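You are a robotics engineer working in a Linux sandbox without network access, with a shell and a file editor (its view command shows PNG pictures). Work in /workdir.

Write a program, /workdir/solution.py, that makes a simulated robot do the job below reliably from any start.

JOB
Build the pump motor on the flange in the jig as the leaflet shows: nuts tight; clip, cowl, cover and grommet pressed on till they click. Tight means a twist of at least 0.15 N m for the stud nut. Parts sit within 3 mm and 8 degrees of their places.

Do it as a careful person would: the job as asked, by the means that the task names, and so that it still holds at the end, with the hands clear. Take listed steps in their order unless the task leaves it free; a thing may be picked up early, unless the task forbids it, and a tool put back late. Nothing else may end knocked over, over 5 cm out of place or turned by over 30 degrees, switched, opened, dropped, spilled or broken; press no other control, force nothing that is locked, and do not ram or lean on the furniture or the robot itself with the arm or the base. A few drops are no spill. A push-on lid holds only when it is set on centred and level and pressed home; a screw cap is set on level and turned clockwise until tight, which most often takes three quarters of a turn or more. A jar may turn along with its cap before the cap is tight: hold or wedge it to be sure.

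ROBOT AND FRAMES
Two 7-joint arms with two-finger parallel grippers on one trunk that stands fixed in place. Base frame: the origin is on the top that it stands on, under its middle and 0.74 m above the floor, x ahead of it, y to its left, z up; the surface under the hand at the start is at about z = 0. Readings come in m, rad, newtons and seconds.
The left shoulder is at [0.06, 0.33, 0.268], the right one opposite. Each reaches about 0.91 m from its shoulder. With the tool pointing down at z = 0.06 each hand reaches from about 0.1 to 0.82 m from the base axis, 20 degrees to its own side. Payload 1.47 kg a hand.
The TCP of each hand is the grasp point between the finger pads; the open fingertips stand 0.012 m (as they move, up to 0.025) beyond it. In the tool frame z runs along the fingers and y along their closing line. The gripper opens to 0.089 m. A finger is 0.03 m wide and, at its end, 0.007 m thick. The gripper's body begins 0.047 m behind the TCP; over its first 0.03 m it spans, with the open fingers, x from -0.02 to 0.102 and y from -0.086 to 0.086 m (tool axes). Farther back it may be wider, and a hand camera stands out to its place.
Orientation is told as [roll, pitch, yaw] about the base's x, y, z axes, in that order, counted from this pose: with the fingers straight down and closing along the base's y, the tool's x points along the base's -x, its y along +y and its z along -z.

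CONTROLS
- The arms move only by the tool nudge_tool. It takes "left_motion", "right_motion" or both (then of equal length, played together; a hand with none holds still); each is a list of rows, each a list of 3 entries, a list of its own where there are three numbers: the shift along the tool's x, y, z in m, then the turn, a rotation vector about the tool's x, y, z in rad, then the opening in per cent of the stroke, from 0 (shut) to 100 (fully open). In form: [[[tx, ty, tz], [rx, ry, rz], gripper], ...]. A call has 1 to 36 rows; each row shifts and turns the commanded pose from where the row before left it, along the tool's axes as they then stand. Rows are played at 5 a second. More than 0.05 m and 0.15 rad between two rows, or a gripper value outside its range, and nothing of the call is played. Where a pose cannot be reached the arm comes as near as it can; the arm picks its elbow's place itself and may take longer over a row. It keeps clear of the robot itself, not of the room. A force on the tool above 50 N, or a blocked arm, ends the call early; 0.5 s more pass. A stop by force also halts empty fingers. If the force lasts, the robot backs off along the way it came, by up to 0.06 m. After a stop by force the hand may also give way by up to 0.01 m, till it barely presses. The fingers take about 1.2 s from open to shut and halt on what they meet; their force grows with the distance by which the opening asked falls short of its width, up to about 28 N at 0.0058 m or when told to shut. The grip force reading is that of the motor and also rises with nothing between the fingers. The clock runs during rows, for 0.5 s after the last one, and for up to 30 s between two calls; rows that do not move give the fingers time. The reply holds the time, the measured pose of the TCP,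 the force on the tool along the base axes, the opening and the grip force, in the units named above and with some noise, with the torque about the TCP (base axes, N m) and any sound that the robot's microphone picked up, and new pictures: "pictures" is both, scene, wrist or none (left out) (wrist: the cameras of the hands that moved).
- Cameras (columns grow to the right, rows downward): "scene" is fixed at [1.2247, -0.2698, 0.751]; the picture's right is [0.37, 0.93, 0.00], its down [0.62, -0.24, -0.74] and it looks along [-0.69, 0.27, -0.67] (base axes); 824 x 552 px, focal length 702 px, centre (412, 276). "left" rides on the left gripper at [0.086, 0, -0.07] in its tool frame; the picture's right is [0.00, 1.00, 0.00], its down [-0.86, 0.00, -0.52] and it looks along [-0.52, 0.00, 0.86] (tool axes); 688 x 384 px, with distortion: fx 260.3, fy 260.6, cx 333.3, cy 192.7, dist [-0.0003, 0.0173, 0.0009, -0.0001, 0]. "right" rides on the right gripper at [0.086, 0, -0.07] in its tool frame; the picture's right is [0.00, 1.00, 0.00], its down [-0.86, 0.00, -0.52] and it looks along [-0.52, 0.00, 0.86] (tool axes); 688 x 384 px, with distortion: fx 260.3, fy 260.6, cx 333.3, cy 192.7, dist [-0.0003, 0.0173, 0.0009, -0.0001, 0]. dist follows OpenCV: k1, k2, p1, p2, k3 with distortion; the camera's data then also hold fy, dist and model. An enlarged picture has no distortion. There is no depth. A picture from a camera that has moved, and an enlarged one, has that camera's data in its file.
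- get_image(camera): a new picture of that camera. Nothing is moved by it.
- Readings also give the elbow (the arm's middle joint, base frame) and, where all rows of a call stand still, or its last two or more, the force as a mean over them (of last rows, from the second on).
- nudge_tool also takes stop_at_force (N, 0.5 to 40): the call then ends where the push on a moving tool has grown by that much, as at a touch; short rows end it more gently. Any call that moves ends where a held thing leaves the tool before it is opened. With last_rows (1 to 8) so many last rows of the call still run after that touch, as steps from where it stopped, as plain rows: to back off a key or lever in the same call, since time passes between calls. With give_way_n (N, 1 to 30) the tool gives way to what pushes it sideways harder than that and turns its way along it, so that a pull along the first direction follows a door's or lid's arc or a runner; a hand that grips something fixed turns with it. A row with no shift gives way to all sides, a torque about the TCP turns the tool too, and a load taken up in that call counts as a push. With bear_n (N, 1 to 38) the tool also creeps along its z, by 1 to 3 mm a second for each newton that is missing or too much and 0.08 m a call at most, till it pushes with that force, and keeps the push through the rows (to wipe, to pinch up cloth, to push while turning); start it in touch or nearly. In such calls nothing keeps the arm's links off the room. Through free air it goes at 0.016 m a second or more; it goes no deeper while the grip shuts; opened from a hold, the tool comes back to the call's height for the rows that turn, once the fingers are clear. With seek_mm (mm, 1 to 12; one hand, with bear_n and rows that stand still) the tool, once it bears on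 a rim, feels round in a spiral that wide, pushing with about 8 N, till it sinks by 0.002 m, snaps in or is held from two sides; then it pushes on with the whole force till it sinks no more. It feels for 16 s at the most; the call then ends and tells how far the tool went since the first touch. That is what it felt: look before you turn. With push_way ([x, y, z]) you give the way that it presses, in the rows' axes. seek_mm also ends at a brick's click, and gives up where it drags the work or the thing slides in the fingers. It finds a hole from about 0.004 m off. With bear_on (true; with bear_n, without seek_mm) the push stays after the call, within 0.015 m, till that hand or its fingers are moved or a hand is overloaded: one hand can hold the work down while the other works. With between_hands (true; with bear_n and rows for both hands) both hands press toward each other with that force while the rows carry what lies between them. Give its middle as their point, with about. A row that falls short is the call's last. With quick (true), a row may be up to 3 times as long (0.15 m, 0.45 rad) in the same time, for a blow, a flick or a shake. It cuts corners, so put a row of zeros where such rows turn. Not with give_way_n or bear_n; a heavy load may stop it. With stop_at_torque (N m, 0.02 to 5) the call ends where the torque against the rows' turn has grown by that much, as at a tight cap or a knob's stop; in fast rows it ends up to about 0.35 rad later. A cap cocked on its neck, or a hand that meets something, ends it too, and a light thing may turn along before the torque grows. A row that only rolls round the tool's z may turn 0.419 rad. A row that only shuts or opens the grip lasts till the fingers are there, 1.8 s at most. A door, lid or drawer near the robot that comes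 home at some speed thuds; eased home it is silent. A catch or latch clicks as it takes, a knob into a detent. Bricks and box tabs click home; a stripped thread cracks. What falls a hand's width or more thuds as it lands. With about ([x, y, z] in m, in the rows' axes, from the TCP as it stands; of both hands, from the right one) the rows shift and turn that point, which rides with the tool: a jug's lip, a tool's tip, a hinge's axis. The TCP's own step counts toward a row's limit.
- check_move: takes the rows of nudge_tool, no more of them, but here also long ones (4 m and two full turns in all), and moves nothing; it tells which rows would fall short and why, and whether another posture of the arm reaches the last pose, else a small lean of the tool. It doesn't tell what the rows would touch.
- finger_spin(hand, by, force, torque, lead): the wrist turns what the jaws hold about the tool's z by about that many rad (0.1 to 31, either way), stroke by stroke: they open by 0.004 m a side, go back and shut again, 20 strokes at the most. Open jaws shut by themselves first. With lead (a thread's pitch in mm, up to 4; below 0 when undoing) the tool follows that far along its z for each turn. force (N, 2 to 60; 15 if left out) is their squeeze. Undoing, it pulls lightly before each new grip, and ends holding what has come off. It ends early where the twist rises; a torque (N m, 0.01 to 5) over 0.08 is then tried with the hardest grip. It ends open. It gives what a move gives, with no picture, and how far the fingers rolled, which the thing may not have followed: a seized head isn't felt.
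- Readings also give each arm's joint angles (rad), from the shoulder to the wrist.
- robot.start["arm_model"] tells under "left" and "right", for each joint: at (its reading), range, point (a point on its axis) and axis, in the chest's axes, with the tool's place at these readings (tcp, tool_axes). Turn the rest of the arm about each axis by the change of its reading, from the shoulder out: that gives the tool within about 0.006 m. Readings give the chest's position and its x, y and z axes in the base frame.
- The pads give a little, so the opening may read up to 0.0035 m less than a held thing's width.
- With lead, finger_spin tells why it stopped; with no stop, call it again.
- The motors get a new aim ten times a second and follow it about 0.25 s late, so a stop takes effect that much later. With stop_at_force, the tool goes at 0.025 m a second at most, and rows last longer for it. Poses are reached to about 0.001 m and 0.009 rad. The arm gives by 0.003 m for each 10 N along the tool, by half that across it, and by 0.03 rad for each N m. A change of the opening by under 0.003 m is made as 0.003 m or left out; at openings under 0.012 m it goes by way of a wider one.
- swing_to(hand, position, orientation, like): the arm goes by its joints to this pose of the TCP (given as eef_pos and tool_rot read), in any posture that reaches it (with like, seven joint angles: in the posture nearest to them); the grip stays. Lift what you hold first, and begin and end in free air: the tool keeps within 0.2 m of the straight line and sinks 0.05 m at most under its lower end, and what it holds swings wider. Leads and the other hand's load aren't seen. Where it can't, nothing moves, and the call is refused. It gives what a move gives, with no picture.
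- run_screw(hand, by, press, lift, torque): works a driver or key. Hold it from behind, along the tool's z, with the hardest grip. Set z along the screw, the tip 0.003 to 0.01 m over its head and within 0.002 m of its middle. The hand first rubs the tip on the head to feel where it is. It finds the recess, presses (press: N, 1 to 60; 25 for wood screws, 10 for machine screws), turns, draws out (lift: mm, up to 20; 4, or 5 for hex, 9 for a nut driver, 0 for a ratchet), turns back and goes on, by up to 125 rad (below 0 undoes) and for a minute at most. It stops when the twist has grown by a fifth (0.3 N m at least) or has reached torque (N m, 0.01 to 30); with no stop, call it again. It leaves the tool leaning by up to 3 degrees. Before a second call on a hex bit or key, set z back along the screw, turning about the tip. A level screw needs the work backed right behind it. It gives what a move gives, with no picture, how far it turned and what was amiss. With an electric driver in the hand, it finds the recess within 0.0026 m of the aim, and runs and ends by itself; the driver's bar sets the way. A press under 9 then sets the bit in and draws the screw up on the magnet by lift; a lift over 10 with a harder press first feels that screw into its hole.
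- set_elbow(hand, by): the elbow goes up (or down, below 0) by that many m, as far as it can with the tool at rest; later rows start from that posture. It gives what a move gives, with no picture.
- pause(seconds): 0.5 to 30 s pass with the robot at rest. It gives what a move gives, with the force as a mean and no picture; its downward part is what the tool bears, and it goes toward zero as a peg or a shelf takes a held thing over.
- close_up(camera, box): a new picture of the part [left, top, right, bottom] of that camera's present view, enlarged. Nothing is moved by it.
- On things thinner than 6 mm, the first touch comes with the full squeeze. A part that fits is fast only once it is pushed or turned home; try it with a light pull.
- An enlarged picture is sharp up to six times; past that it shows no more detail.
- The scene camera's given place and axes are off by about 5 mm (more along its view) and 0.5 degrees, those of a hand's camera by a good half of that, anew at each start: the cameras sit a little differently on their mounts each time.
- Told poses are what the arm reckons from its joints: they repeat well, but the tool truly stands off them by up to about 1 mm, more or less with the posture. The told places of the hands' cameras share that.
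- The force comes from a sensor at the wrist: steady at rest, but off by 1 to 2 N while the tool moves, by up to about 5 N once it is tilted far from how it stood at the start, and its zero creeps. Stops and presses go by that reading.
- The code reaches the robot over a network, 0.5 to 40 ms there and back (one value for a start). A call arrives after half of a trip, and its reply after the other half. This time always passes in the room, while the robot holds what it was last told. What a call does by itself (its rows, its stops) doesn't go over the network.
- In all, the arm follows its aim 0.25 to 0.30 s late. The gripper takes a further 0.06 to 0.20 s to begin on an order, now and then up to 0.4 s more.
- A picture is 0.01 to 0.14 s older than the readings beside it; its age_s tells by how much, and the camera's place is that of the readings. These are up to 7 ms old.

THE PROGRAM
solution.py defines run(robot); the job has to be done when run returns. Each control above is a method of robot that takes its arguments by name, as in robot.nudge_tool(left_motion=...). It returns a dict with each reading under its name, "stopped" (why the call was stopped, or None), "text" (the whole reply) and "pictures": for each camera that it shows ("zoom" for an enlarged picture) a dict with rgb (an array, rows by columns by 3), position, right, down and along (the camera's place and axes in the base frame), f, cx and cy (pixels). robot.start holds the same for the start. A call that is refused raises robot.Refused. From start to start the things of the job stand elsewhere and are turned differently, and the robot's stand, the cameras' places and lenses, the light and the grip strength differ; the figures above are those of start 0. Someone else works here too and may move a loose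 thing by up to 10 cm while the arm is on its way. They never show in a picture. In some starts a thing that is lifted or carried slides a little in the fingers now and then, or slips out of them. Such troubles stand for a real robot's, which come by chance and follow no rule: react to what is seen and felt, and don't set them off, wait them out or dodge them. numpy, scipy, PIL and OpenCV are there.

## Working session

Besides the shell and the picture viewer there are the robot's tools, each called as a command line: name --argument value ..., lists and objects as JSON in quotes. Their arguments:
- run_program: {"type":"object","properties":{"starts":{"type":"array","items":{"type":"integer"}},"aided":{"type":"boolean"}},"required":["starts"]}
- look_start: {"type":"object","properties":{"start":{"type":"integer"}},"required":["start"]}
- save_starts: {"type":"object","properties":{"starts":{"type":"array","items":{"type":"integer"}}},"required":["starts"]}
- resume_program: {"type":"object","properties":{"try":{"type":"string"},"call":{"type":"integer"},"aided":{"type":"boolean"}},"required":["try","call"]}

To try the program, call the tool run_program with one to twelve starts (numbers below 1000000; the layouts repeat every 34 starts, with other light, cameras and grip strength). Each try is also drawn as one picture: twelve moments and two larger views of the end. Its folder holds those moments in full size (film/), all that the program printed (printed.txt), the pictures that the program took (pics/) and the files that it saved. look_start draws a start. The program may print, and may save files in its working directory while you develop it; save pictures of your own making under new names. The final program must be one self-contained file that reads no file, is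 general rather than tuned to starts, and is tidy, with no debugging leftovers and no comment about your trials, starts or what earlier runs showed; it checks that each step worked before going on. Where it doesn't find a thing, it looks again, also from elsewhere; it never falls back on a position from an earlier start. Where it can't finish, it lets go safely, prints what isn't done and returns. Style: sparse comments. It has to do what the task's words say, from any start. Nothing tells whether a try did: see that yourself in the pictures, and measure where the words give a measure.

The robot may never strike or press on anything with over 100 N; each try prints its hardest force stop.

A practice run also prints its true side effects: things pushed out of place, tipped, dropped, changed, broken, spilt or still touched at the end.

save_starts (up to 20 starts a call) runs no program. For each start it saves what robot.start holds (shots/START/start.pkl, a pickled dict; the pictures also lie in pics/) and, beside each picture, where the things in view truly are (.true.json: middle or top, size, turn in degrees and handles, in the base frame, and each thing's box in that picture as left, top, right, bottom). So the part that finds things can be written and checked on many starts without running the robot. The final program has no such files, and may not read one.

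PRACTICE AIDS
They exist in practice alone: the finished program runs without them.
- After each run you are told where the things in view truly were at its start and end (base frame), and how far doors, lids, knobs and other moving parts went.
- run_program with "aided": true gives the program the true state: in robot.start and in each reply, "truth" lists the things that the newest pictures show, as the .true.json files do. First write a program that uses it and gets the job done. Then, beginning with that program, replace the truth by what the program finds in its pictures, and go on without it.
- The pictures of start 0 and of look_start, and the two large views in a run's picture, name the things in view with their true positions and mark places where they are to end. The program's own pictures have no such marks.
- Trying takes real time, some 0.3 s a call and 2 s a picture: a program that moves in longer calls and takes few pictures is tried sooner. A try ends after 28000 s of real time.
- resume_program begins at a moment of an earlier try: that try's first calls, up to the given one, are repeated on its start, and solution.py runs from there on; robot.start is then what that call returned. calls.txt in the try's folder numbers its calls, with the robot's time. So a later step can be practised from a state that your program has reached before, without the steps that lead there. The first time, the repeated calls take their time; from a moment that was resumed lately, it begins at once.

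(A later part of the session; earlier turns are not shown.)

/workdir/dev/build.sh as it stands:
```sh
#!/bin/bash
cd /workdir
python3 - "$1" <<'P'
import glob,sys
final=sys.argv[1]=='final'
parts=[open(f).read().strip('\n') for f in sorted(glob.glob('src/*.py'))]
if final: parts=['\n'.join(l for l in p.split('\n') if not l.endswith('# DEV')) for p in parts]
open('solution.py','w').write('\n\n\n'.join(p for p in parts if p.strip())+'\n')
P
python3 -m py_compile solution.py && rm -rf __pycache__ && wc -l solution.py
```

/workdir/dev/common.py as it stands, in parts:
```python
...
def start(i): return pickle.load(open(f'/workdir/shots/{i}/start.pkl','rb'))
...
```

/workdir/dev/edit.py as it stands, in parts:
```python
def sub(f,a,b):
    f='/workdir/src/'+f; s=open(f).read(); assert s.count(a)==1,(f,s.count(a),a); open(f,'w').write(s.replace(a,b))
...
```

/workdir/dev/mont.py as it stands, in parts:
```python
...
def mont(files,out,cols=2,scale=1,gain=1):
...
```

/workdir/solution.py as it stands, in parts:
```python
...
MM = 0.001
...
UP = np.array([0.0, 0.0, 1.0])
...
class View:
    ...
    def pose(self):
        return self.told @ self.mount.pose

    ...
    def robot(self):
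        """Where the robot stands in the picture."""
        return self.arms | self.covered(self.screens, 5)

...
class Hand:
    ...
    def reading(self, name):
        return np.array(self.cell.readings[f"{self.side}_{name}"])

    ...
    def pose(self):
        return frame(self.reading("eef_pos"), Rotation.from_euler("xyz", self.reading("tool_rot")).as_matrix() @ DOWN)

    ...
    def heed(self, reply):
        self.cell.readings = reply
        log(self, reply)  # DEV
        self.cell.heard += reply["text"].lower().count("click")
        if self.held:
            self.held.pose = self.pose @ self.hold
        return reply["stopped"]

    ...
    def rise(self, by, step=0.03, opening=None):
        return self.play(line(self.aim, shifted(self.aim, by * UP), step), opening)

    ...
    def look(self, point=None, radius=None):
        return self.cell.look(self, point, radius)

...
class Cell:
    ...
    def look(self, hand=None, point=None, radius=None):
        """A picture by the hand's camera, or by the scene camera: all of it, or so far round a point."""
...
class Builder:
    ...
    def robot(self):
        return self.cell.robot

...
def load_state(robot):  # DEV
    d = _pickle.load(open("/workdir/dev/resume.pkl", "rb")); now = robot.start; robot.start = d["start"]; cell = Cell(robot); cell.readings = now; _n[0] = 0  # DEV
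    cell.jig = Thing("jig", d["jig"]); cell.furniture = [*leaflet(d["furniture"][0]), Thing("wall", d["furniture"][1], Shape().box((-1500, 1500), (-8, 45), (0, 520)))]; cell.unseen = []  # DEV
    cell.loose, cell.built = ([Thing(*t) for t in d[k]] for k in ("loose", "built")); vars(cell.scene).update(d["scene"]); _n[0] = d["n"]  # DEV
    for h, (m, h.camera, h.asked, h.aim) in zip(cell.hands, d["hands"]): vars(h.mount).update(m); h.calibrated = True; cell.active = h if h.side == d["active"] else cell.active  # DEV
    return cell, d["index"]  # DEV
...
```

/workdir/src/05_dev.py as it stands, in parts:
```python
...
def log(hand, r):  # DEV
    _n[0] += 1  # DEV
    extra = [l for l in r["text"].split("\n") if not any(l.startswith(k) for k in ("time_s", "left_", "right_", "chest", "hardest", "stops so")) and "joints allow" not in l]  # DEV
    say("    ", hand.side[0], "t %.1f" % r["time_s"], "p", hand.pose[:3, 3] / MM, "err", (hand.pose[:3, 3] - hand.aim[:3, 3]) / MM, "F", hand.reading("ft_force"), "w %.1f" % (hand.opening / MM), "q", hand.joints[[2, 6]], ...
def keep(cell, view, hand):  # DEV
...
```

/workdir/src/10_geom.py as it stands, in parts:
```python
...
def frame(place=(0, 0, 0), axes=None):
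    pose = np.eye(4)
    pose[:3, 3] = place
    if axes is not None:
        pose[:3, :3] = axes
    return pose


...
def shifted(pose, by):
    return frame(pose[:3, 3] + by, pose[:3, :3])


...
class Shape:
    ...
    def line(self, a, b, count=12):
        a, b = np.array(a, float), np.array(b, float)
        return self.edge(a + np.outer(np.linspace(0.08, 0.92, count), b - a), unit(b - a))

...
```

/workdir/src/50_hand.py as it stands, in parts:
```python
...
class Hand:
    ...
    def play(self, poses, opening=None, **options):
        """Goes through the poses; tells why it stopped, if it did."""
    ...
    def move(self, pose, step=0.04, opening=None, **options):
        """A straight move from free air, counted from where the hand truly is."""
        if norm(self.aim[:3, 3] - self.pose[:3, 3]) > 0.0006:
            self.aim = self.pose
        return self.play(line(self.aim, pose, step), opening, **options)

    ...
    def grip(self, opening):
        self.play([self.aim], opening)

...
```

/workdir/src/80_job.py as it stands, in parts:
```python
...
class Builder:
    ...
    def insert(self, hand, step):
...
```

View /workdir/pics/leaflet.png

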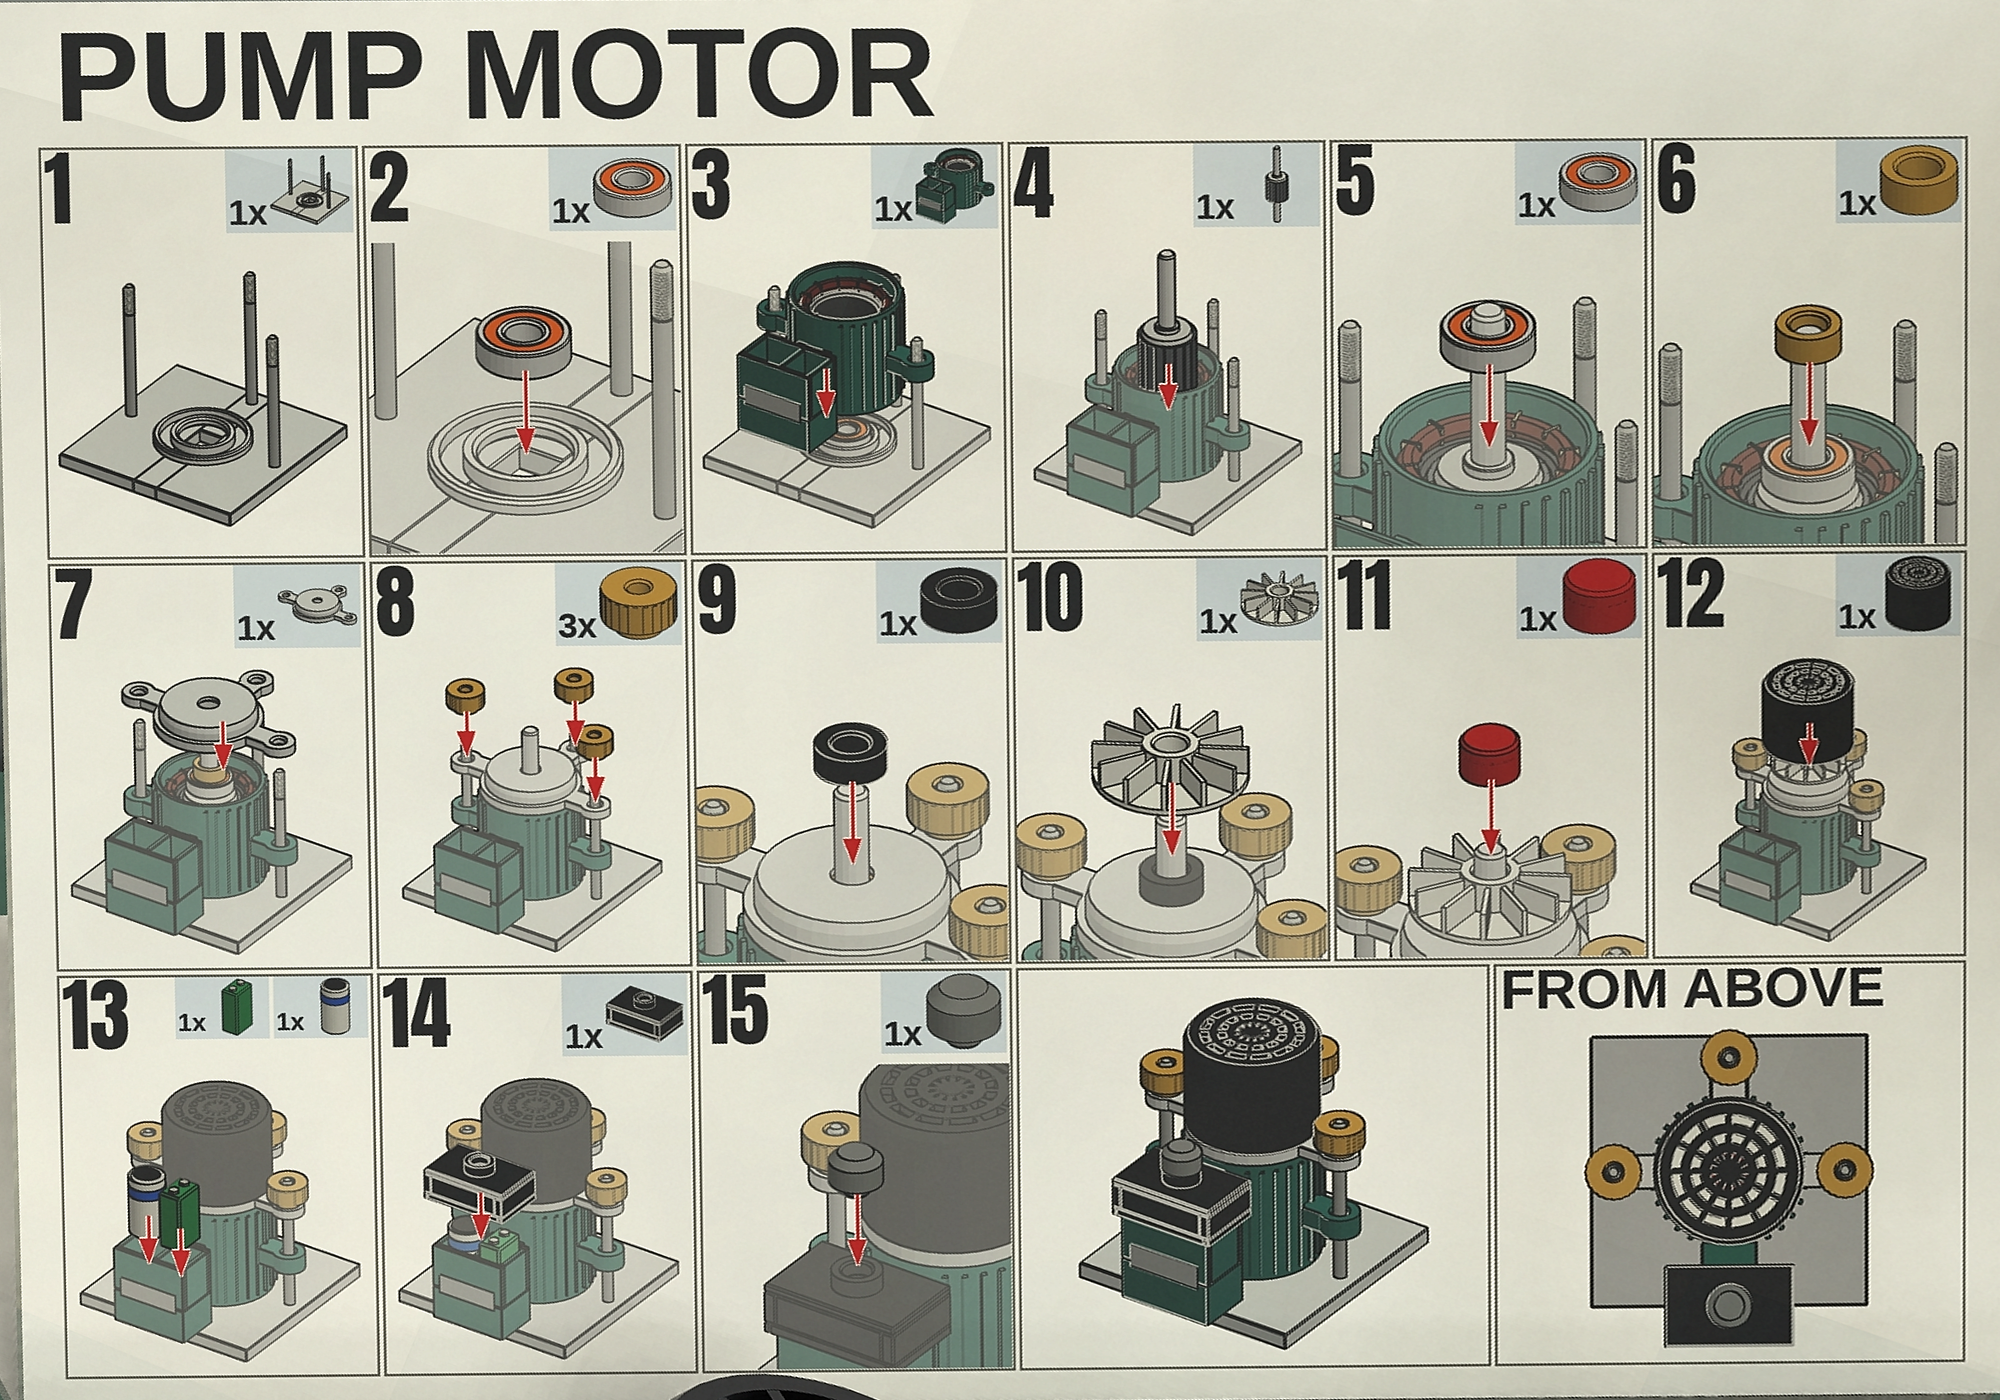

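run_program --starts '[4]' --aided true

```text
start 4: the program crashed; ended at 163 s after 158 calls; force stops 0; side effects: none; picture: runs/009_start4/film.png
truly, at the start (base frame, m): motor bearing middle [0.271, -0.199, 0.004], turned -172.0 degrees; motor stator middle [0.219, -0.003, 0.03], turned -16.0 degrees; motor rotor middle [0.241, 0.141, 0.066], turned -146.0 degrees; motor bearing middle [0.131, 0.092, 0.004], turned 66.0 degrees; bearing spacer middle [0.162, 0.138, 0.004], turned -8.0 degrees; rear shield middle [0.466, -0.231, 0.01], turned 135.0 degrees; dust seal middle [0.475, -0.041, 0.004], turned 44.0 degrees; motor fan middle [0.536, -0.101, 0.006], turned 68.0 degrees; motor capacitor middle [0.292, -0.137, 0.019], turned -6.0 degrees; connector block middle [0.341, 0.173, 0.018], turned 87.0 degrees; stud nut middle [0.409, 0.008, 0.007], turned -32.0 degrees; stud nut middle [0.511, 0.022, 0.007], turned -118.0 degrees; stud nut middle [0.362, 0.019, 0.007], turned -130.0 degrees; fan clip middle [0.353, -0.29, 0.006], turned -121.0 degrees; motor cowl middle [0.418, -0.379, 0.023], turned 73.0 degrees; box cover middle [0.614, -0.366, 0.013], turned -56.0 degrees
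truly, at the end (base frame, m): motor bearing middle [0.389, -0.106, 0.049], turned -142.0 degrees; motor stator middle [0.376, -0.12, 0.072], turned -45.0 degrees; motor rotor middle [0.174, 0.199, 0.017], turned -133.0 degrees; bearing spacer middle [0.162, 0.138, 0.004], turned -8.0 degrees; rear shield middle [0.466, -0.231, 0.01], turned 135.0 degrees; dust seal middle [0.475, -0.041, 0.004], turned 44.0 degrees; motor fan middle [0.536, -0.101, 0.006], turned 68.0 degrees; motor capacitor middle [0.247, -0.116, 0.019], turned 0.0 degrees; connector block middle [0.341, 0.173, 0.018], turned 87.0 degrees; stud nut middle [0.409, 0.008, 0.007], turned -32.0 degrees; stud nut middle [0.511, 0.022, 0.007], turned -118.0 degrees; stud nut middle [0.362, 0.019, 0.007], turned -130.0 degrees; fan clip middle [0.353, -0.29, 0.006], turned -121.0 degrees; motor cowl middle [0.418, -0.379, 0.023], turned 73.0 degrees; box cover middle [0.614, -0.366, 0.013], turned -56.0 degrees; cable grommet middle [0.26, -0.285, 0.008], turned -42.0 degrees
[69 56s] survey True []
[89 75s] SEATED bearing 0.88 [-0.2   0.1  45.36] 42
[109 104s] SEATED stator 0.71 [ 0.25 -0.11 41.41] 42
[130 125s] SEATED rotor 0.26 [-0.28  0.18  8.82] 13
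[154 148s] SEATED bearing 0.07 [-0.02  0.11 87.27] 94
Traceback (most recent call last):
  File "solution.py", line 1606, in run
    builder.do(step)
    ~~~~~~~~~~^^^^^^
  File "solution.py", line 1578, in do
    self.take(reach, part)
    ~~~~~~~~~^^^^^^^^^^^^^
  File "solution.py", line 1476, in take
    raise Trouble("not there")
<run_path>.Trouble: not there
```

```bash
cd /workdir && sed -n '/survey/,$p' runs/009_start4/log.txt | cut -c1-260; ls runs/009_start4 runs/009_start4/pics | head -80
```

```text
[69 56s] survey True []
[69 56s] STATE 0 call 69
[69 56s] take bearing left 7.0 0.03
[70 58s]      r t 50.6 p [ 282.7 -559.4  370.4] err [-0.38  0.03  0.4 ] F [0.1 0.1 0.3] w 88.7 q [ 0.   -1.58]
[71 59s]      l t 52.9 p [373.3 267.  370. ] err [-0.19  0.45  0.  ] F [ 0.2  0.1 -0.1] w 38.3 q [-0.    1.57]
[72 60s]      l t 55.7 p [ 270.  -199.   107.1] err [0.1  0.13 0.19] F [ 0.2  0.4 -0.1] w 38.3 q [0.03 0.68]
[73 61s]      l t 57.3 p [ 270.4 -199.3   57.7] err [ 0.5  -0.15  0.78] F [0.2 0.3 0. ] w 38.3 q [0.03 0.68]
[74 62s]   confirm bearing [0.   0.63] [ 271.4  -199.51    0.28] moved [ 1.49 -0.36  0.17]
[75 62s]      l t 58.1 p [ 270.8 -200.    40.7] err [-0.6  -0.49 -0.11] F [0.2 0.1 0.1] w 38.3 q [0.03 0.68]
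[76 63s]      l t 59.3 p [ 271.4 -198.6   27.6] err [ 0.    0.91 -0.49] F [ 0.2  0.3 -0.1] w 38.3 q [0.03 0.69]
[77 64s]      l t 61.2 p [ 271.5 -198.7   27.6] err [ 0.1   0.81 -0.49] F [0.3 0.1 0.5] w 25.5 q [0.03 0.69]
[77 64s] hold [ 0.12  0.8  27.32] planned [ 0.    0.   27.81]
[78 66s]      l t 63.1 p [ 271.8 -199.5   69.3] err [ 0.4   0.01 -1.07] F [ 0.2  0.3 -0.1] w 25.5 q [0.03 0.69]
[78 66s] insert bearing release 45.0 camera 45.0 merit 5.19
[79 67s]      l t 64.5 p [ 388.6 -106.1  212.5] err [ 0.17 -0.08 -0.2 ] F [ 0.4  0.  -0.4] w 25.5 q [0.01 0.93]
[80 68s]      l t 65.5 p [ 388.3 -105.9  162.2] err [-0.14  0.13 -0.52] F [ 0.3  0.4 -0.1] w 25.5 q [0.02 0.93]
[81 70s]      l t 66.8 p [ 388.7 -105.7   85.3] err [ 0.26  0.33 -0.02] F [ 0.6  0.3 -0.1] w 25.5 q [0.02 0.94]
[82 70s]   jig 0.84 [ 1.12  0.47 -0.03] 0.03
[83 71s]   held 0.93 [ 0.16 -0.37  0.02] [0.09 0.01 0.  ]
[84 71s]      l t 67.7 p [ 389.8 -106.4   76.4] err [ 0.4  -0.51  0.08] F [ 0.1  0.5 -0.1] w 25.5 q [0.02 0.94]
[85 73s]      l t 69.0 p [ 389.5 -106.2   73.1] err [ 0.1  -0.31  1.78] F [-1.1  1.8  3.7] w 25.5 q [0.02 0.94]
[85 73s]   entered None [ 0.34 -0.12 45.78]
[87 74s]      l t 70.4 p [ 389.3 -105.9   72.6] err [-0.1  -0.01  1.28] F [-0.1  0.3 -0.1] w 30.7 q [0.02 0.94]
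[88 75s]      l t 71.5 p [ 389.4 -105.6  101.5] err [0.   0.29 0.18] F [ 0.   0.5 -0.4] w 30.7 q [0.02 0.94]
[89 75s] SEATED bearing 0.88 [-0.2   0.1  45.36] 42
[90 76s]      l t 72.9 p [ 389.6 -105.8  200.2] err [0.2  0.09 0.38] F [0.3 0.9 0.1] w 30.7 q [0.03 0.93]
[90 76s] STATE 1 call 90
[90 77s] take stator left 6.87 0.05
[91 78s]      l t 75.2 p [ 389.8 -105.9  199.9] err [ 0.4  -0.01  0.08] F [ 0.   0.2 -0.1] w 73.9 q [0.03 0.93]
[92 79s]      l t 76.9 p [223.5  17.  104.3] err [-0.1   0.28 -0.06] F [0.2 0.2 0. ] w 73.9 q [0.11 1.83]
[93 79s]   confirm stator [0.  0.5] [223.85  15.76   0.14] moved [ 0.25 -0.96  0.11]
[94 80s]      l t 77.8 p [224.2  15.6  88.7] err [ 0.35 -0.16  0.33] F [0.  0.1 0.5] w 73.9 q [0.12 1.84]
[95 81s]      l t 79.6 p [224.   16.1  56. ] err [ 0.15  0.34 -0.5 ] F [0.3 0.4 0.1] w 73.9 q [0.12 1.85]
[96 82s]      l t 81.5 p [224.   16.3  56. ] err [ 0.15  0.54 -0.5 ] F [-0.3  1.3  0. ] w 60.0 q [0.12 1.86]
[96 82s] hold [-0.37  0.12 55.87] planned [ 0.    0.   56.37]
[97 84s]      l t 83.6 p [224.1  15.7 150.3] err [ 0.25 -0.06 -0.34] F [ 0.4  0.2 -6.2] w 59.7 q [0.05 1.85]
[97 84s] insert stator release 42.0 camera 59.91 merit 5.37
[98 85s]      l t 84.7 p [223.9  16.5 199.7] err [ 0.18  0.68 -0.06] F [ 0.   0.2 -6.7] w 59.7 q [0.06 1.85]
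[99 88s]      l t 87.0 p [ 389.7 -104.7  196.2] err [-0.6   0.52  0.36] F [-0.2  0.4 -6.3] w 59.7 q [-0.02  1.17]
[100 89s]      l t 87.9 p [ 390.9 -105.6  167.8] err [ 0.61 -0.38  0.46] F [ 0.1  0.3 -6.2] w 59.7 q [-0.02  1.17]
[101 89s]   jig 0.84 [ 0.35 -0.39  0.77] 0.04
[102 90s]   held 0.26 [ 0.51 -0.03  0.71] [ 0.22 -1.06 -0.21]
[103 91s]      l t 89.5 p [ 389.3 -105.9  158.9] err [ 0.23 -0.07 -0.9 ] F [ 0.2  0.2 -6.6] w 59.7 q [-0.02  1.19]
[104 93s]      l t 91.5 p [ 388.9 -106.2  149.7] err [-0.17 -0.37 -1.1 ] F [-0.6 -0.4 -6.2] w 59.7 q [-0.02  1.19]
[104 93s]   entered None [ 0.21 -0.61 92.4 ]
[105 102s]      l t 97.3 p [ 389.5 -105.8  105.9] err [0.42 0.03 7.6 ] F [-0.3  0.3 -6.1] w 60.0 q [-0.02  1.18] stopped in row 27 (left hand): the force on the tool changed by as much as was asked; the commanded pose now lies on the row's line, as far along a
[105 102s]   lowered stopped in row 27 (left hand): the force on the tool changed by as much as was asked; the commanded pose now lies on the row's line, as far along as the tool got [ 0.21  0.18 48.59]
[107 103s]      l t 98.5 p [ 390.3 -106.6  106.7] err [ 0.8 -0.8  0.8] F [-0.1  0.4  0. ] w 66.7 q [-0.02  1.18]
[108 104s]      l t 100.0 p [ 389.6 -106.5  155.3] err [ 0.1 -0.7  0.4] F [-0.1  0.4 -0.2] w 66.7 q [-0.01  1.18]
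[109 104s] SEATED stator 0.71 [ 0.25 -0.11 41.41] 42
[110 105s]      l t 101.0 p [ 389.4 -106.2  199.1] err [-0.1 -0.4 -0.5] F [0.2 0.4 0. ] w 66.7 q [-0.01  1.18]
[110 105s] STATE 2 call 110
[110 106s] take rotor left 6.45 0.05
[111 107s]      l t 103.2 p [ 389.7 -105.9  200.2] err [ 0.2 -0.1  0.6] F [-0.1  0.6  0. ] w 21.5 q [-0.01  1.18]
[112 108s]      l t 105.1 p [240.9 142.2 180.6] err [-0.44  0.31 -0.14] F [0.  0.4 0.1] w 21.5 q [-0.01  2.12]
[113 108s]   confirm rotor [0.29 0.62] [241.71 140.51   0.05] moved [ 0.37 -1.38  0.05]
[114 109s]      l t 105.9 p [241.6 140.3 164.9] err [-0.1  -0.21  0.1 ] F [-0.1  0.3  0.2] w 21.5 q [-0.    2.12]
[115 110s]      l t 107.7 p [242.  140.5 134.4] err [ 0.3  -0.01 -0.45] F [-0.1  0.7  0.1] w 21.5 q [0.   2.12]
[116 110s]      l t 109.0 p [242.  140.6 134.4] err [ 0.3   0.09 -0.45] F [-0.1  0.5  0.1] w 9.6 q [0.   2.12]
[116 110s] hold [ -0.84  -0.26 134.35] planned [  0.    0.  134.8]
[117 111s]      l t 110.2 p [241.7 140.2 189.7] err [  -0.     -0.31 -111.19] F [ 0.   0.6 -0.4] w 0.0 q [-0.    2.12] stopped in row 5 (left hand): the held thing left the tool; the commanded pose is now the measured one
[117 112s] insert rotor release 13.0 camera 74.92 merit 6.6
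[118 114s]      l t 112.7 p [ 390.4 -106.5  320.8] err [ 0.06 -0.7  -0.4 ] F [ 0.   0.4 -0.1] w 0.0 q [0.03 1.45]
[119 114s]      l t 113.6 p [ 390.5 -105.8  271.5] err [0.15 0.02 0.26] F [-0.2  0.3 -0.3] w 0.0 q [0.03 1.45]
[120 115s]      l t 114.6 p [ 390.  -106.1  249.1] err [-0.35 -0.28  0.  ] F [0.2 0.1 0.1] w 0.0 q [0.03 1.45]
[121 115s]   jig 0.71 [-0.15  0.29 -0.64] -0.01
[121 115s]   mate stator 0.67 [  0.08  -0.29  41.48   0.16  -0.33 101.48] -0.3
[122 116s]   held 0.3 [ 0.34 -0.4   0.11] [-2.16 -1.93 -0.02]
[123 116s]      l t 115.6 p [ 388.6 -112.8  239.7] err [0.03 0.25 0.32] F [0.2 0.3 0. ] w 0.0 q [0.04 1.49]
[124 117s]      l t 117.6 p [ 388.8 -113.2  230.3] err [ 0.23 -0.15 -0.08] F [0.1 0.4 0.1] w 0.0 q [0.04 1.49]
[124 117s]   entered None [ 0.53  0.17 95.94]
[125 121s]      l t 125.3 p [ 388.9 -114.2  158.3] err [ 0.33 -1.15 -0.08] F [-0.1  0.4  0. ] w 0.0 q [0.04 1.51]
[126 122s]      l t 127.0 p [ 388.3 -113.9  146. ] err [-0.27 -0.85 -0.38] F [-0.1  0.4 -0.1] w 0.0 q [0.04 1.51]
[126 122s]   lowered None [ 0.41 -0.62 11.65]
[128 123s]      l t 128.2 p [ 388.4 -114.   145.9] err [-0.17 -0.95 -0.48] F [-0.1  0.2  0. ] w 13.9 q [0.04 1.51]
[129 124s]      l t 129.6 p [ 388.3 -113.7  193. ] err [-0.27 -0.65 -0.38] F [ 0.   0.5 -0.2] w 13.9 q [0.04 1.5 ]
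[130 125s] SEATED rotor 0.26 [-0.28  0.18  8.82] 13
[131 125s]      l t 130.3 p [ 388.7 -113.8  200.4] err [ 0.13 -0.75  0.02] F [0.1 0.4 0. ] w 13.9 q [0.04 1.5 ]
[131 125s] STATE 3 call 131
[131 125s] take bearing right 7.0 0.03
[132 127s]      l t 132.8 p [379.9 330.8 369.7] err [ 0.03  0.68 -0.3 ] F [0.3 0.2 0. ] w 13.9 q [-0.01  1.58]
[133 128s]      r t 134.3 p [ 283. -559.  370.] err [-0.08  0.43  0.  ] F [-0.2  0.3  0.2] w 38.3 q [ 0.   -1.58]
[134 129s]      r t 137.2 p [ 444.1 -210.4  244.6] err [ 0.25 -0.19  0.05] F [-0.7 -0.1  0.2] w 38.3 q [ 0.01 -1.65]
[135 130s]      r t 139.3 p [130.9  92.3 106.8] err [-0.07 -1.08  0.01] F [0.  0.1 0.3] w 38.3 q [ 0.28 -1.72]
[136 131s]      r t 141.1 p [130.5  94.1  57.1] err [-0.47  0.71  0.29] F [-0.2 -0.1  0.3] w 38.3 q [ 0.03 -1.73]
[137 132s]   confirm bearing [0.   0.53] [131.04  92.14   0.19] moved [ 0.07 -1.25  0.2 ]
[138 132s]      r t 141.9 p [131.8  91.6  41. ] err [ 0.76 -0.54  0.19] F [0.1 0.1 0.2] w 38.3 q [ 0.03 -1.72]
[139 133s]      r t 143.0 p [130.8  91.5  28.1] err [-0.24 -0.64  0.09] F [-0.3  0.2  0. ] w 38.3 q [ 0.04 -1.73]
[140 134s]      r t 144.9 p [130.8  91.3  27.9] err [-0.24 -0.84 -0.11] F [-0.4 -0.1  0.4] w 26.1 q [ 0.04 -1.72]
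[140 134s] hold [-0.26  0.82 27.71] planned [ 0.    0.   27.81]
[141 135s]      r t 146.0 p [130.6  91.5  69.8] err [-0.44 -0.64 -0.4 ] F [-0.3  0.1  0. ] w 26.1 q [ 0.05 -1.73]
[141 135s] insert bearing release 99.0 camera 149.71 merit 3.93
[142 137s]      r t 148.1 p [ 390.3 -106.7  250.2] err [ 0.33 -1.31  0.41] F [-0.1 -0.2 -0.1] w 26.1 q [ 0.   -1.24]
[143 138s]      r t 149.0 p [ 390.4 -105.2  199.5] err [ 0.42  0.19 -0.31] F [-0.1  0.  -0.1] w 26.1 q [ 0.01 -1.23]
[144 138s]      r t 149.7 p [ 390.  -105.5  185.2] err [ 0.03 -0.11  0.38] F [ 0.1  0.2 -0.2] w 26.1 q [ 0.01 -1.23]
[145 139s]   jig 0.75 [-0.41 -0.79 -0.19] -0.01
[146 139s]   mate rotor 0.15 [ -0.3    0.14   8.82  -2.84   2.2  140.78] 0.0
[147 140s]   held 0.93 [-0.02  0.41 -0.19] [0.24 0.01 0.  ]
[148 140s]      r t 150.6 p [ 387.7 -102.5  175.9] err [-0.89  0.21  0.46] F [-0.2  0.2  0.2] w 26.1 q [ 0.02 -1.22]
[149 141s]      r t 152.4 p [ 388.8 -102.8  166.6] err [ 0.21 -0.09  0.16] F [-0.1  0.   0.1] w 26.1 q [ 0.02 -1.23]
[149 141s]   entered None [ -2.69   2.15 139.16]
[150 145s]      r t 157.1 p [ 389.5 -106.7  124.1] err [ 0.46 -0.42 -1.34] F [-0.3  0.2  0.2] w 26.1 q [ 0.01 -1.23]
[150 145s]   lowered None [ 0.56 -0.11 96.66]
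[152 147s]      r t 158.3 p [ 389.4 -106.7  124.1] err [ 0.36 -0.42 -1.34] F [-0.5  0.2  0.4] w 30.4 q [ 0.01 -1.23]
[153 148s]      r t 159.6 p [ 389.7 -106.1  155.2] err [ 0.66  0.18 -0.24] F [-0.6 -0.2 -0.1] w 30.7 q [ 0.02 -1.23]
[154 148s] SEATED bearing 0.07 [-0.02  0.11 87.27] 94
[155 149s]      r t 160.6 p [ 389.8 -106.9  199.7] err [ 0.76 -0.62 -0.54] F [-0.1  0.2  0.1] w 30.7 q [ 0.02 -1.24]
[155 149s] STATE 4 call 155
[155 149s] take spacer right 7.0 0.03
[156 150s]      r t 161.7 p [ 389.9 -106.8  199.5] err [ 0.86 -0.52 -0.74] F [-0.2  0.2  0.1] w 30.7 q [ 0.02 -1.24]
[157 151s]      r t 163.4 p [162.3 139.2  56.9] err [-0.43  0.11 -0.06] F [-0.1  0.   0.5] w 30.7 q [ 0.05 -1.77]
[158 151s]   confirm spacer [0. 0.] [162.73 139.09   0.  ] moved [0. 0. 0.]
runs/009_start4:
calls.txt
film
film.png
fits.pkl
log.txt
pics
printed.txt
solution.py
state00.pkl
state01.pkl
state02.pkl
state03.pkl
state04.pkl

runs/009_start4/pics:
000_left.json
000_left.png
000_right.json
000_right.png
000_scene.json
000_scene.png
001_zoom.json
001_zoom.png
002_zoom.json
002_zoom.png
003_zoom.json
003_zoom.png
008_zoom.json
008_zoom.png
009_zoom.json
009_zoom.png
012_zoom.json
012_zoom.png
013_zoom.json
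013_zoom.png
015_zoom.json
015_zoom.png
016_zoom.json
016_zoom.png
018_zoom.json
018_zoom.png
019_zoom.json
019_zoom.png
027_zoom.json
027_zoom.png
028_zoom.json
028_zoom.png
030_zoom.json
030_zoom.png
031_zoom.json
031_zoom.png
034_zoom.json
034_zoom.png
035_zoom.json
035_zoom.png
037_zoom.json
037_zoom.png
038_zoom.json
038_zoom.png
039_zoom.json
039_zoom.png
040_zoom.json
040_zoom.png
042_zoom.json
042_zoom.png
043_zoom.json
043_zoom.png
044_zoom.json
044_zoom.png
045_zoom.json
045_zoom.png
046_zoom.json
046_zoom.png
047_zoom.json
047_zoom.png
048_zoom.json
048_zoom.png
049_zoom.json
049_zoom.png
```

View /workdir/runs/009_start4/film.png

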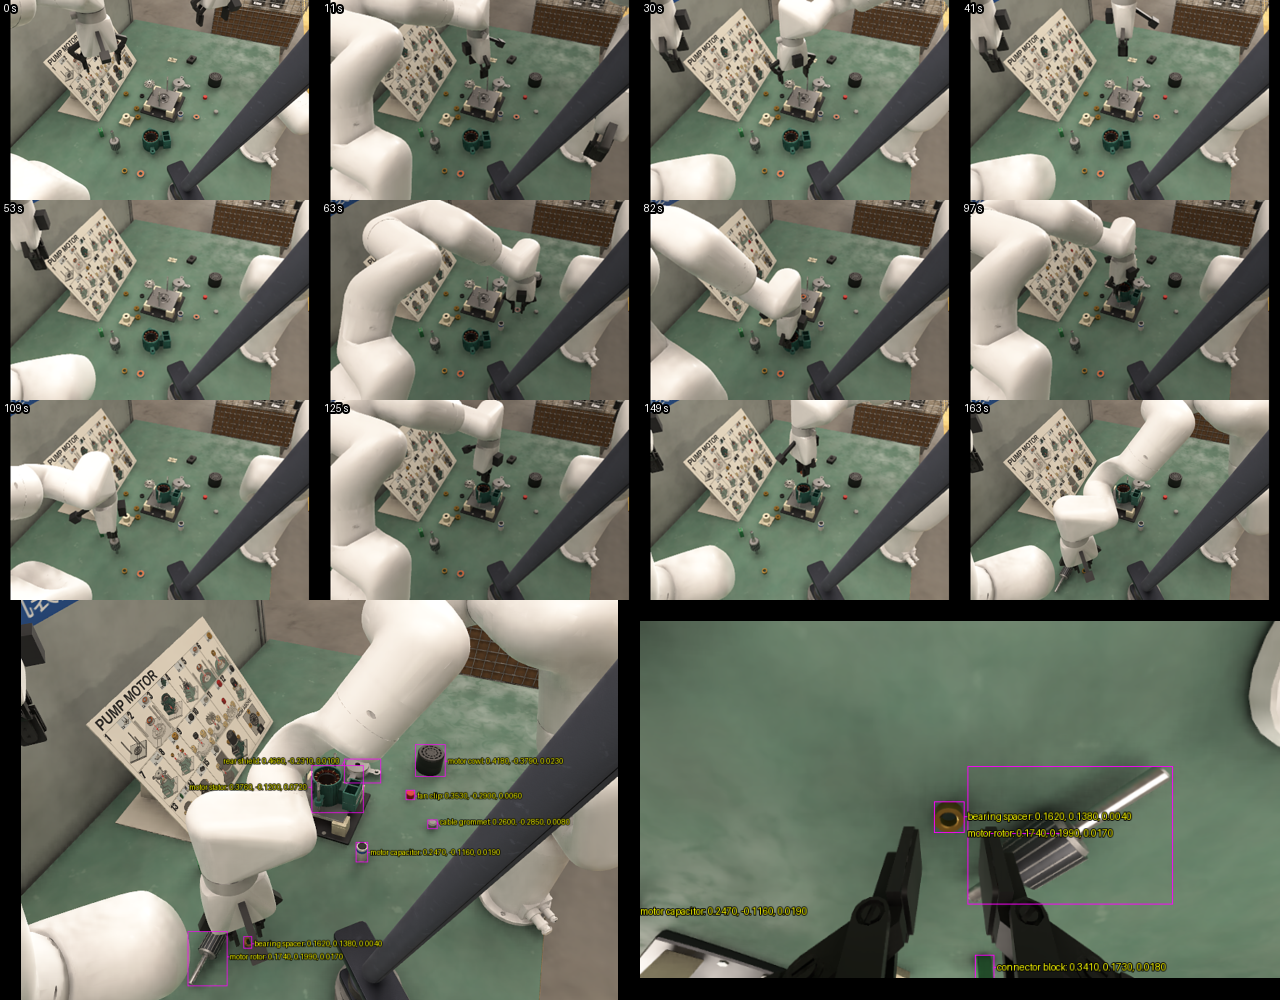

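```bash
cd /workdir && sed -n '70,120p' runs/009_start4/calls.txt | cut -c1-200; cat dev/mont.py; ls runs/009_start4/pics | tail -42 | grep png | tr '\n' ' '; ls runs/009_start4/film
```

```text
70 50.6 s swing_to
71 52.9 s nudge_tool
72 55.7 s swing_to
73 57.3 s swing_to
74 57.3 s close_up
75 58.1 s nudge_tool
76 59.3 s nudge_tool
77 61.2 s nudge_tool
78 63.1 s nudge_tool
79 64.5 s swing_to
80 65.5 s swing_to
81 66.8 s nudge_tool
82 66.8 s close_up
83 66.9 s close_up
84 67.7 s nudge_tool
85 69.0 s nudge_tool
86 69.0 s close_up
87 70.4 s nudge_tool
88 71.5 s nudge_tool
89 71.5 s close_up
90 72.9 s nudge_tool
91 75.2 s nudge_tool
92 76.9 s swing_to
93 76.9 s close_up
94 77.8 s nudge_tool
95 79.6 s nudge_tool
96 81.5 s nudge_tool
97 83.6 s nudge_tool
98 84.7 s swing_to
99 87.0 s swing_to
100 87.9 s nudge_tool
101 87.9 s close_up
102 88.0 s close_up
103 89.5 s nudge_tool
104 91.5 s nudge_tool
105 97.3 s nudge_tool
106 97.3 s close_up
107 98.5 s nudge_tool
108 100.0 s nudge_tool
109 100.0 s close_up
110 101.0 s nudge_tool
111 103.2 s nudge_tool
112 105.1 s swing_to
113 105.1 s close_up
114 105.9 s nudge_tool
115 107.7 s nudge_tool
116 109.0 s nudge_tool
117 110.2 s nudge_tool
118 112.7 s swing_to
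119 113.6 s swing_to
120 114.6 s nudge_tool
import sys,cv2,numpy as np
def mont(files,out,cols=2,scale=1,gain=1):
    ims=[cv2.imread(f) if isinstance(f,str) else f for f in files]
    h=max(i.shape[0] for i in ims); w=max(i.shape[1] for i in ims)
    rows=(len(ims)+cols-1)//cols
    o=np.zeros((rows*h,cols*w,3),np.uint8)
    for k,i in enumerate(ims): o[k//cols*h:k//cols*h+i.shape[0],k%cols*w:k%cols*w+i.shape[1]]=i
    if gain!=1: o=(255*(o/255.)**(1/gain)).astype(np.uint8)
    if scale!=1: o=cv2.resize(o,None,fx=scale,fy=scale,interpolation=cv2.INTER_AREA)
    cv2.imwrite(out,o)
if __name__=='__main__':
    mont(sys.argv[5:],sys.argv[1],int(sys.argv[2]),float(sys.argv[3]),float(sys.argv[4]))
093_zoom.png 094_zoom.png 098_zoom.png 101_zoom.png 106_zoom.png 116_zoom.png 117_zoom.png 122_zoom.png 125_zoom.png 130_zoom.png 139_zoom.png 140_zoom.png 147_zoom.png 150_zoom.png 159_zoom.png 168_zoom.png 169_zoom.png 170_zoom.png 175_zoom.png 178_zoom.png 182_zoom.png 00_0s.png
01_11s.png
02_30s.png
03_41s.png
04_53s.png
05_63s.png
06_82s.png
07_97s.png
08_109s.png
09_125s.png
10_149s.png
11_163s.png
```

```bash
cd /workdir && cat > dev/pic.py <<'E'
import sys,glob,os
sys.path.insert(0,'/workdir/dev')
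from mont import mont
def table(run):
    calls=[l.split() for l in open(run+'/calls.txt')]
    nums=[int(c[0]) for c in calls if c and c[0].isdigit() and 'close_up' in c]
    files=sorted(glob.glob(run+'/pics/*_zoom.png'),key=lambda f:int(os.path.basename(f).split('_')[0]))
    return dict(zip(nums[::-1],files[::-1]))
if __name__=='__main__':
    run=glob.glob('/workdir/runs/'+sys.argv[1])[0] if '*' in sys.argv[1] else sorted(glob.glob('/workdir/runs/'+sys.argv[1]+'*'))[0]
    t=table(run); fs=[t[int(a)] for a in sys.argv[2:]]
    n=len(fs); cols=1 if n==1 else 2 if n<=6 else 3 if n<=12 else 4
    mont(fs,'/workdir/pics/m.png',cols,1 if cols<=2 else 0.75 if cols==3 else 0.55,1.3)
E
python3 dev/pic.py 009 82 83 86 89 101 102 106 109 113
```

```text
(no output)
```

View /workdir/pics/m.png

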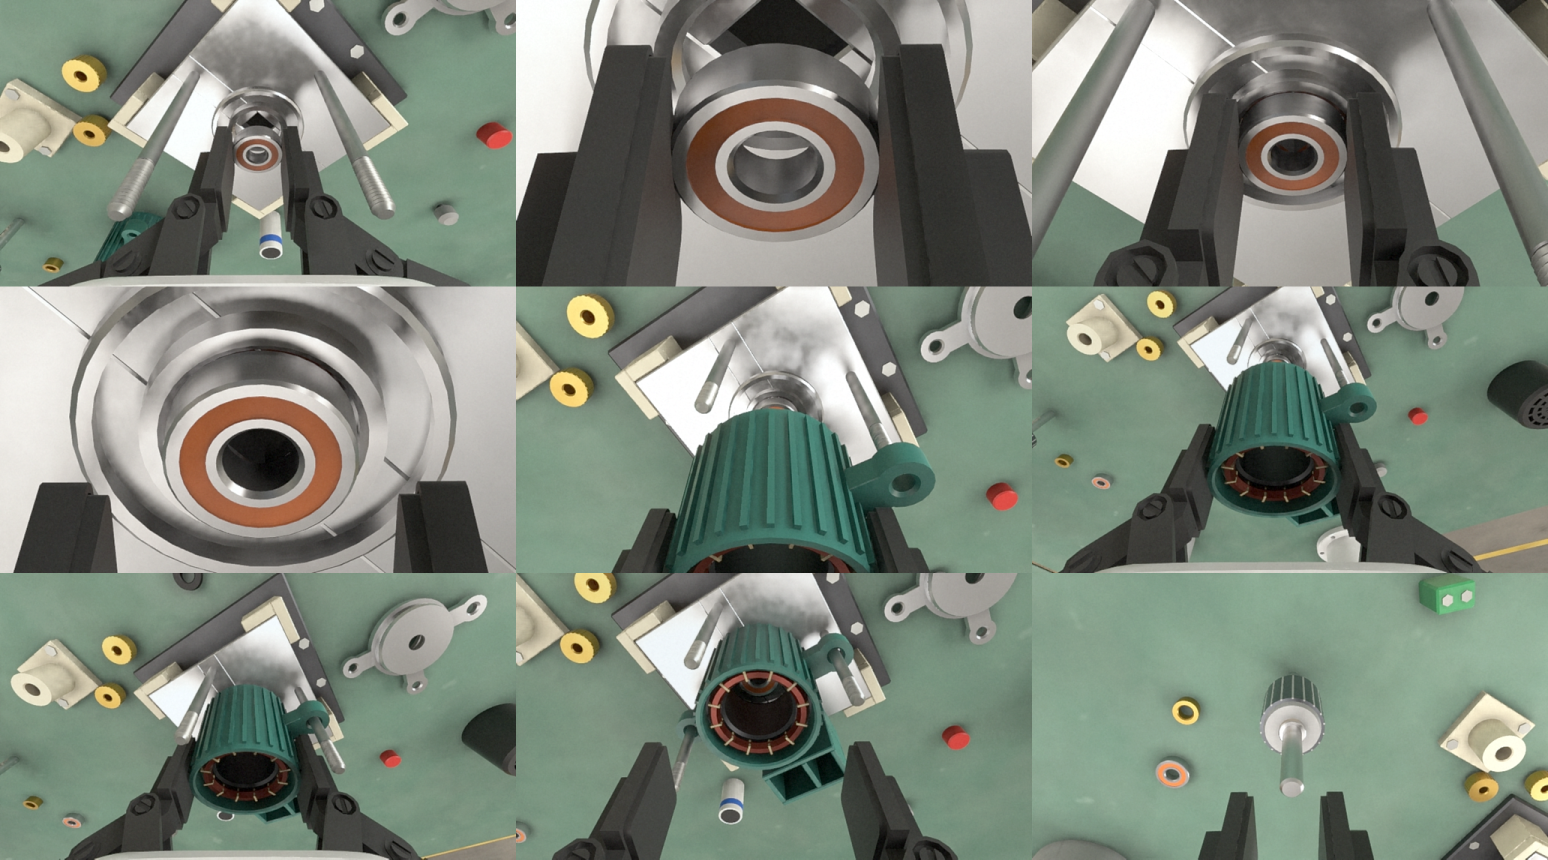

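```bash
cd /workdir && python3 - <<'E'
import sys; sys.path.insert(0,'dev')
from edit import sub
sub('05_dev.py','"w %.1f" % (hand.opening / MM),','"w %.1f/%.0fN" % (hand.opening / MM, hand.reading("finger_force")),')
E
cat dev/edit.py
cat > dev/x.sh <<'E'
#!/bin/bash
# x.sh run state experiment.py : builds solution.py with the experiment's run()
cd /workdir; dev/build.sh >/dev/null; cp runs/$1*/state$2.pkl dev/resume.pkl
[ -n "$3" ] && cat $3 >> solution.py
python3 -m py_compile solution.py && rm -rf __pycache__
E
chmod +x dev/x.sh
cat > /tmp/e.py <<'E'
def run(robot):
    cell, first = load_state(robot)
    h = cell.hands[0]; h.aim = h.pose; h.asked = 0.0016
    print(robot.start["text"])
    h.heed(robot.pause(seconds=1))
    for i in range(6):
        h.rise(0.004)
    cell.look(h, h.pose[:3,3]-0.04*UP, 0.05)
    h.rise(0.1, 0.015)
    cell.look(h)
    print(open("log.txt").read())
E
dev/x.sh 009 02 /tmp/e.py
```

```text
def sub(f,a,b):
    f='/workdir/src/'+f; s=open(f).read(); assert s.count(a)==1,(f,s.count(a),a); open(f,'w').write(s.replace(a,b))
def between(f,a,b,new):
    f='/workdir/src/'+f; s=open(f).read(); i=s.index(a); j=s.index(b,i) if b else len(s); open(f,'w').write(s[:i]+new+s[j:])
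```

resume_program --try "009_start4" --call 116

```text
start 4: the program ran to its end; ended at 119 s after 10 calls; force stops 0; side effects: mo rotor is still touched; picture: runs/010_start4/film.png
truly, at the start (base frame, m): motor bearing middle [0.271, -0.199, 0.004], turned -172.0 degrees; motor stator middle [0.219, -0.003, 0.03], turned -16.0 degrees; motor rotor middle [0.241, 0.141, 0.066], turned -146.0 degrees; motor bearing middle [0.131, 0.092, 0.004], turned 66.0 degrees; bearing spacer middle [0.162, 0.138, 0.004], turned -8.0 degrees; rear shield middle [0.466, -0.231, 0.01], turned 135.0 degrees; dust seal middle [0.475, -0.041, 0.004], turned 44.0 degrees; motor fan middle [0.536, -0.101, 0.006], turned 68.0 degrees; motor capacitor middle [0.292, -0.137, 0.019], turned -6.0 degrees; connector block middle [0.341, 0.173, 0.018], turned 87.0 degrees; stud nut middle [0.409, 0.008, 0.007], turned -32.0 degrees; stud nut middle [0.511, 0.022, 0.007], turned -118.0 degrees; stud nut middle [0.362, 0.019, 0.007], turned -130.0 degrees; fan clip middle [0.353, -0.29, 0.006], turned -121.0 degrees; motor cowl middle [0.418, -0.379, 0.023], turned 73.0 degrees; box cover middle [0.614, -0.366, 0.013], turned -56.0 degrees
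truly, at the end (base frame, m): motor bearing middle [0.389, -0.106, 0.049], turned -142.0 degrees; motor stator middle [0.376, -0.12, 0.072], turned -45.0 degrees; motor rotor middle [0.242, 0.142, 0.186], turned -145.0 degrees; motor bearing middle [0.131, 0.092, 0.004], turned 66.0 degrees; bearing spacer middle [0.162, 0.138, 0.004], turned -8.0 degrees; rear shield middle [0.466, -0.231, 0.01], turned 135.0 degrees; dust seal middle [0.475, -0.041, 0.004], turned 44.0 degrees; motor fan middle [0.536, -0.101, 0.006], turned 68.0 degrees; motor capacitor middle [0.247, -0.116, 0.019], turned 0.0 degrees; connector block middle [0.341, 0.173, 0.018], turned 87.0 degrees; stud nut middle [0.409, 0.008, 0.007], turned -32.0 degrees; stud nut middle [0.511, 0.022, 0.007], turned -118.0 degrees; stud nut middle [0.362, 0.019, 0.007], turned -130.0 degrees; fan clip middle [0.353, -0.29, 0.006], turned -121.0 degrees; motor cowl middle [0.418, -0.379, 0.023], turned 73.0 degrees; box cover middle [0.614, -0.366, 0.013], turned -56.0 degrees
time_s: 0.0
left_eef_pos: [0.3771, 0.107, 0.2972]
left_tool_rot: [0.0, -0.002, 0.0]
left_ft_force: [0.0, 0.0, 0.0]
left_wrist_torque: [0.0, 0.0, 0.0]
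left_opening: 0.0887
left_finger_force: 0.0
left_joint angles: [0.89, -0.319, -0.239, 2.155, -0.079, 1.297, -2.457]
left_elbow: [0.0421, 0.372, 0.5621]
right_eef_pos: [0.3727, -0.2749, 0.3656]
right_tool_rot: [0.0, 0.0, 0.002]
right_ft_force: [0.0, 0.0, 0.0]
right_wrist_torque: [0.0, 0.0, 0.0]
right_opening: 0.0887
right_finger_force: 0.0
right_joint angles: [1.447, -0.899, -0.73, 2.093, -0.56, 1.768, -2.325]
right_elbow: [0.07, -0.5381, 0.4808]
chest position: [-0.0, 0.0001, 0.2679]
chest axes: [[1.0, 0.0004, 0.0], [-0.0004, 1.0, 0.0], [0.0, 0.0, 1.0]]
[111 74s]      l t 110.5 p [242.  140.5 134.4] err [0. 0. 0.] F [-0.1  0.6  0.1] w 9.6/28N q [0.   2.12]
[112 75s]      l t 112.1 p [242.1 140.4 139. ] err [ 0.1 -0.1  0.6] F [0.2 0.2 1.2] w 9.6/29N q [0.   2.12]
[113 75s]      l t 112.8 p [240.7 141.1 140.4] err [-1.3  0.6 -2. ] F [ 0.1  0.3 -3.3] w 9.6/28N q [0.   2.12]
[114 76s]      l t 113.5 p [241.5 140.9 145.2] err [-0.5  0.4 -1.2] F [ 0.   0.1 -3.3] w 9.6/28N q [0.   2.12]
[115 76s]      l t 114.3 p [241.7 140.8 150.6] err [-0.3  0.3  0.2] F [-0.1  0.6 -3.6] w 9.6/28N q [0.   2.12]
[116 77s]      l t 115.0 p [241.5 141.4 154.8] err [-0.5  0.9  0.4] F [ 0.   0.7 -3.3] w 9.6/28N q [0.   2.12]
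[117 78s]      l t 116.6 p [241.8 140.1 159.2] err [-0.2 -0.4  0.8] F [ 0.2  0.3 -3.4] w 9.6/28N q [0.01 2.12]
[119 80s]      l t 118.5 p [242.2 141.3 258.8] err [0.2 0.8 0.4] F [ 0.2  0.5 -3.5] w 9.6/28N q [0.01 2.11]
```

```bash
cd /workdir && cat > /tmp/e.py <<'E'
def run(robot):
    print([l for l in robot.start["text"].split("\n") if not l.startswith(("right","chest"))])
    cell, first = load_state(robot)
    h = cell.hands[0]; h.aim = h.pose; h.asked = 0.0016
    h.rise(0.012, 0.003)
    cell.look(h, h.pose[:3,3]-0.04*UP, 0.05)
    h.rise(0.1, 0.015)
    cell.look(h, h.pose[:3,3]-0.04*UP, 0.05)
    h.rise(-0.1, 0.015)
    h.play(line(h.aim, shifted(h.aim, -0.015*UP), 0.002), stop_at_force=5)
    h.grip(0.0216)
    h.rise(0.01)
    h.move(frame((0.2420,0.1406,0.1344), h.aim[:3,:3]))
    h.grip(0.0016)
    h.rise(0.15, 0.015)
    cell.look(h, h.pose[:3,3]-0.04*UP, 0.05)
    print(open("log.txt").read())
E
dev/x.sh 009 02 /tmp/e.py
```

```text
(no output)
```

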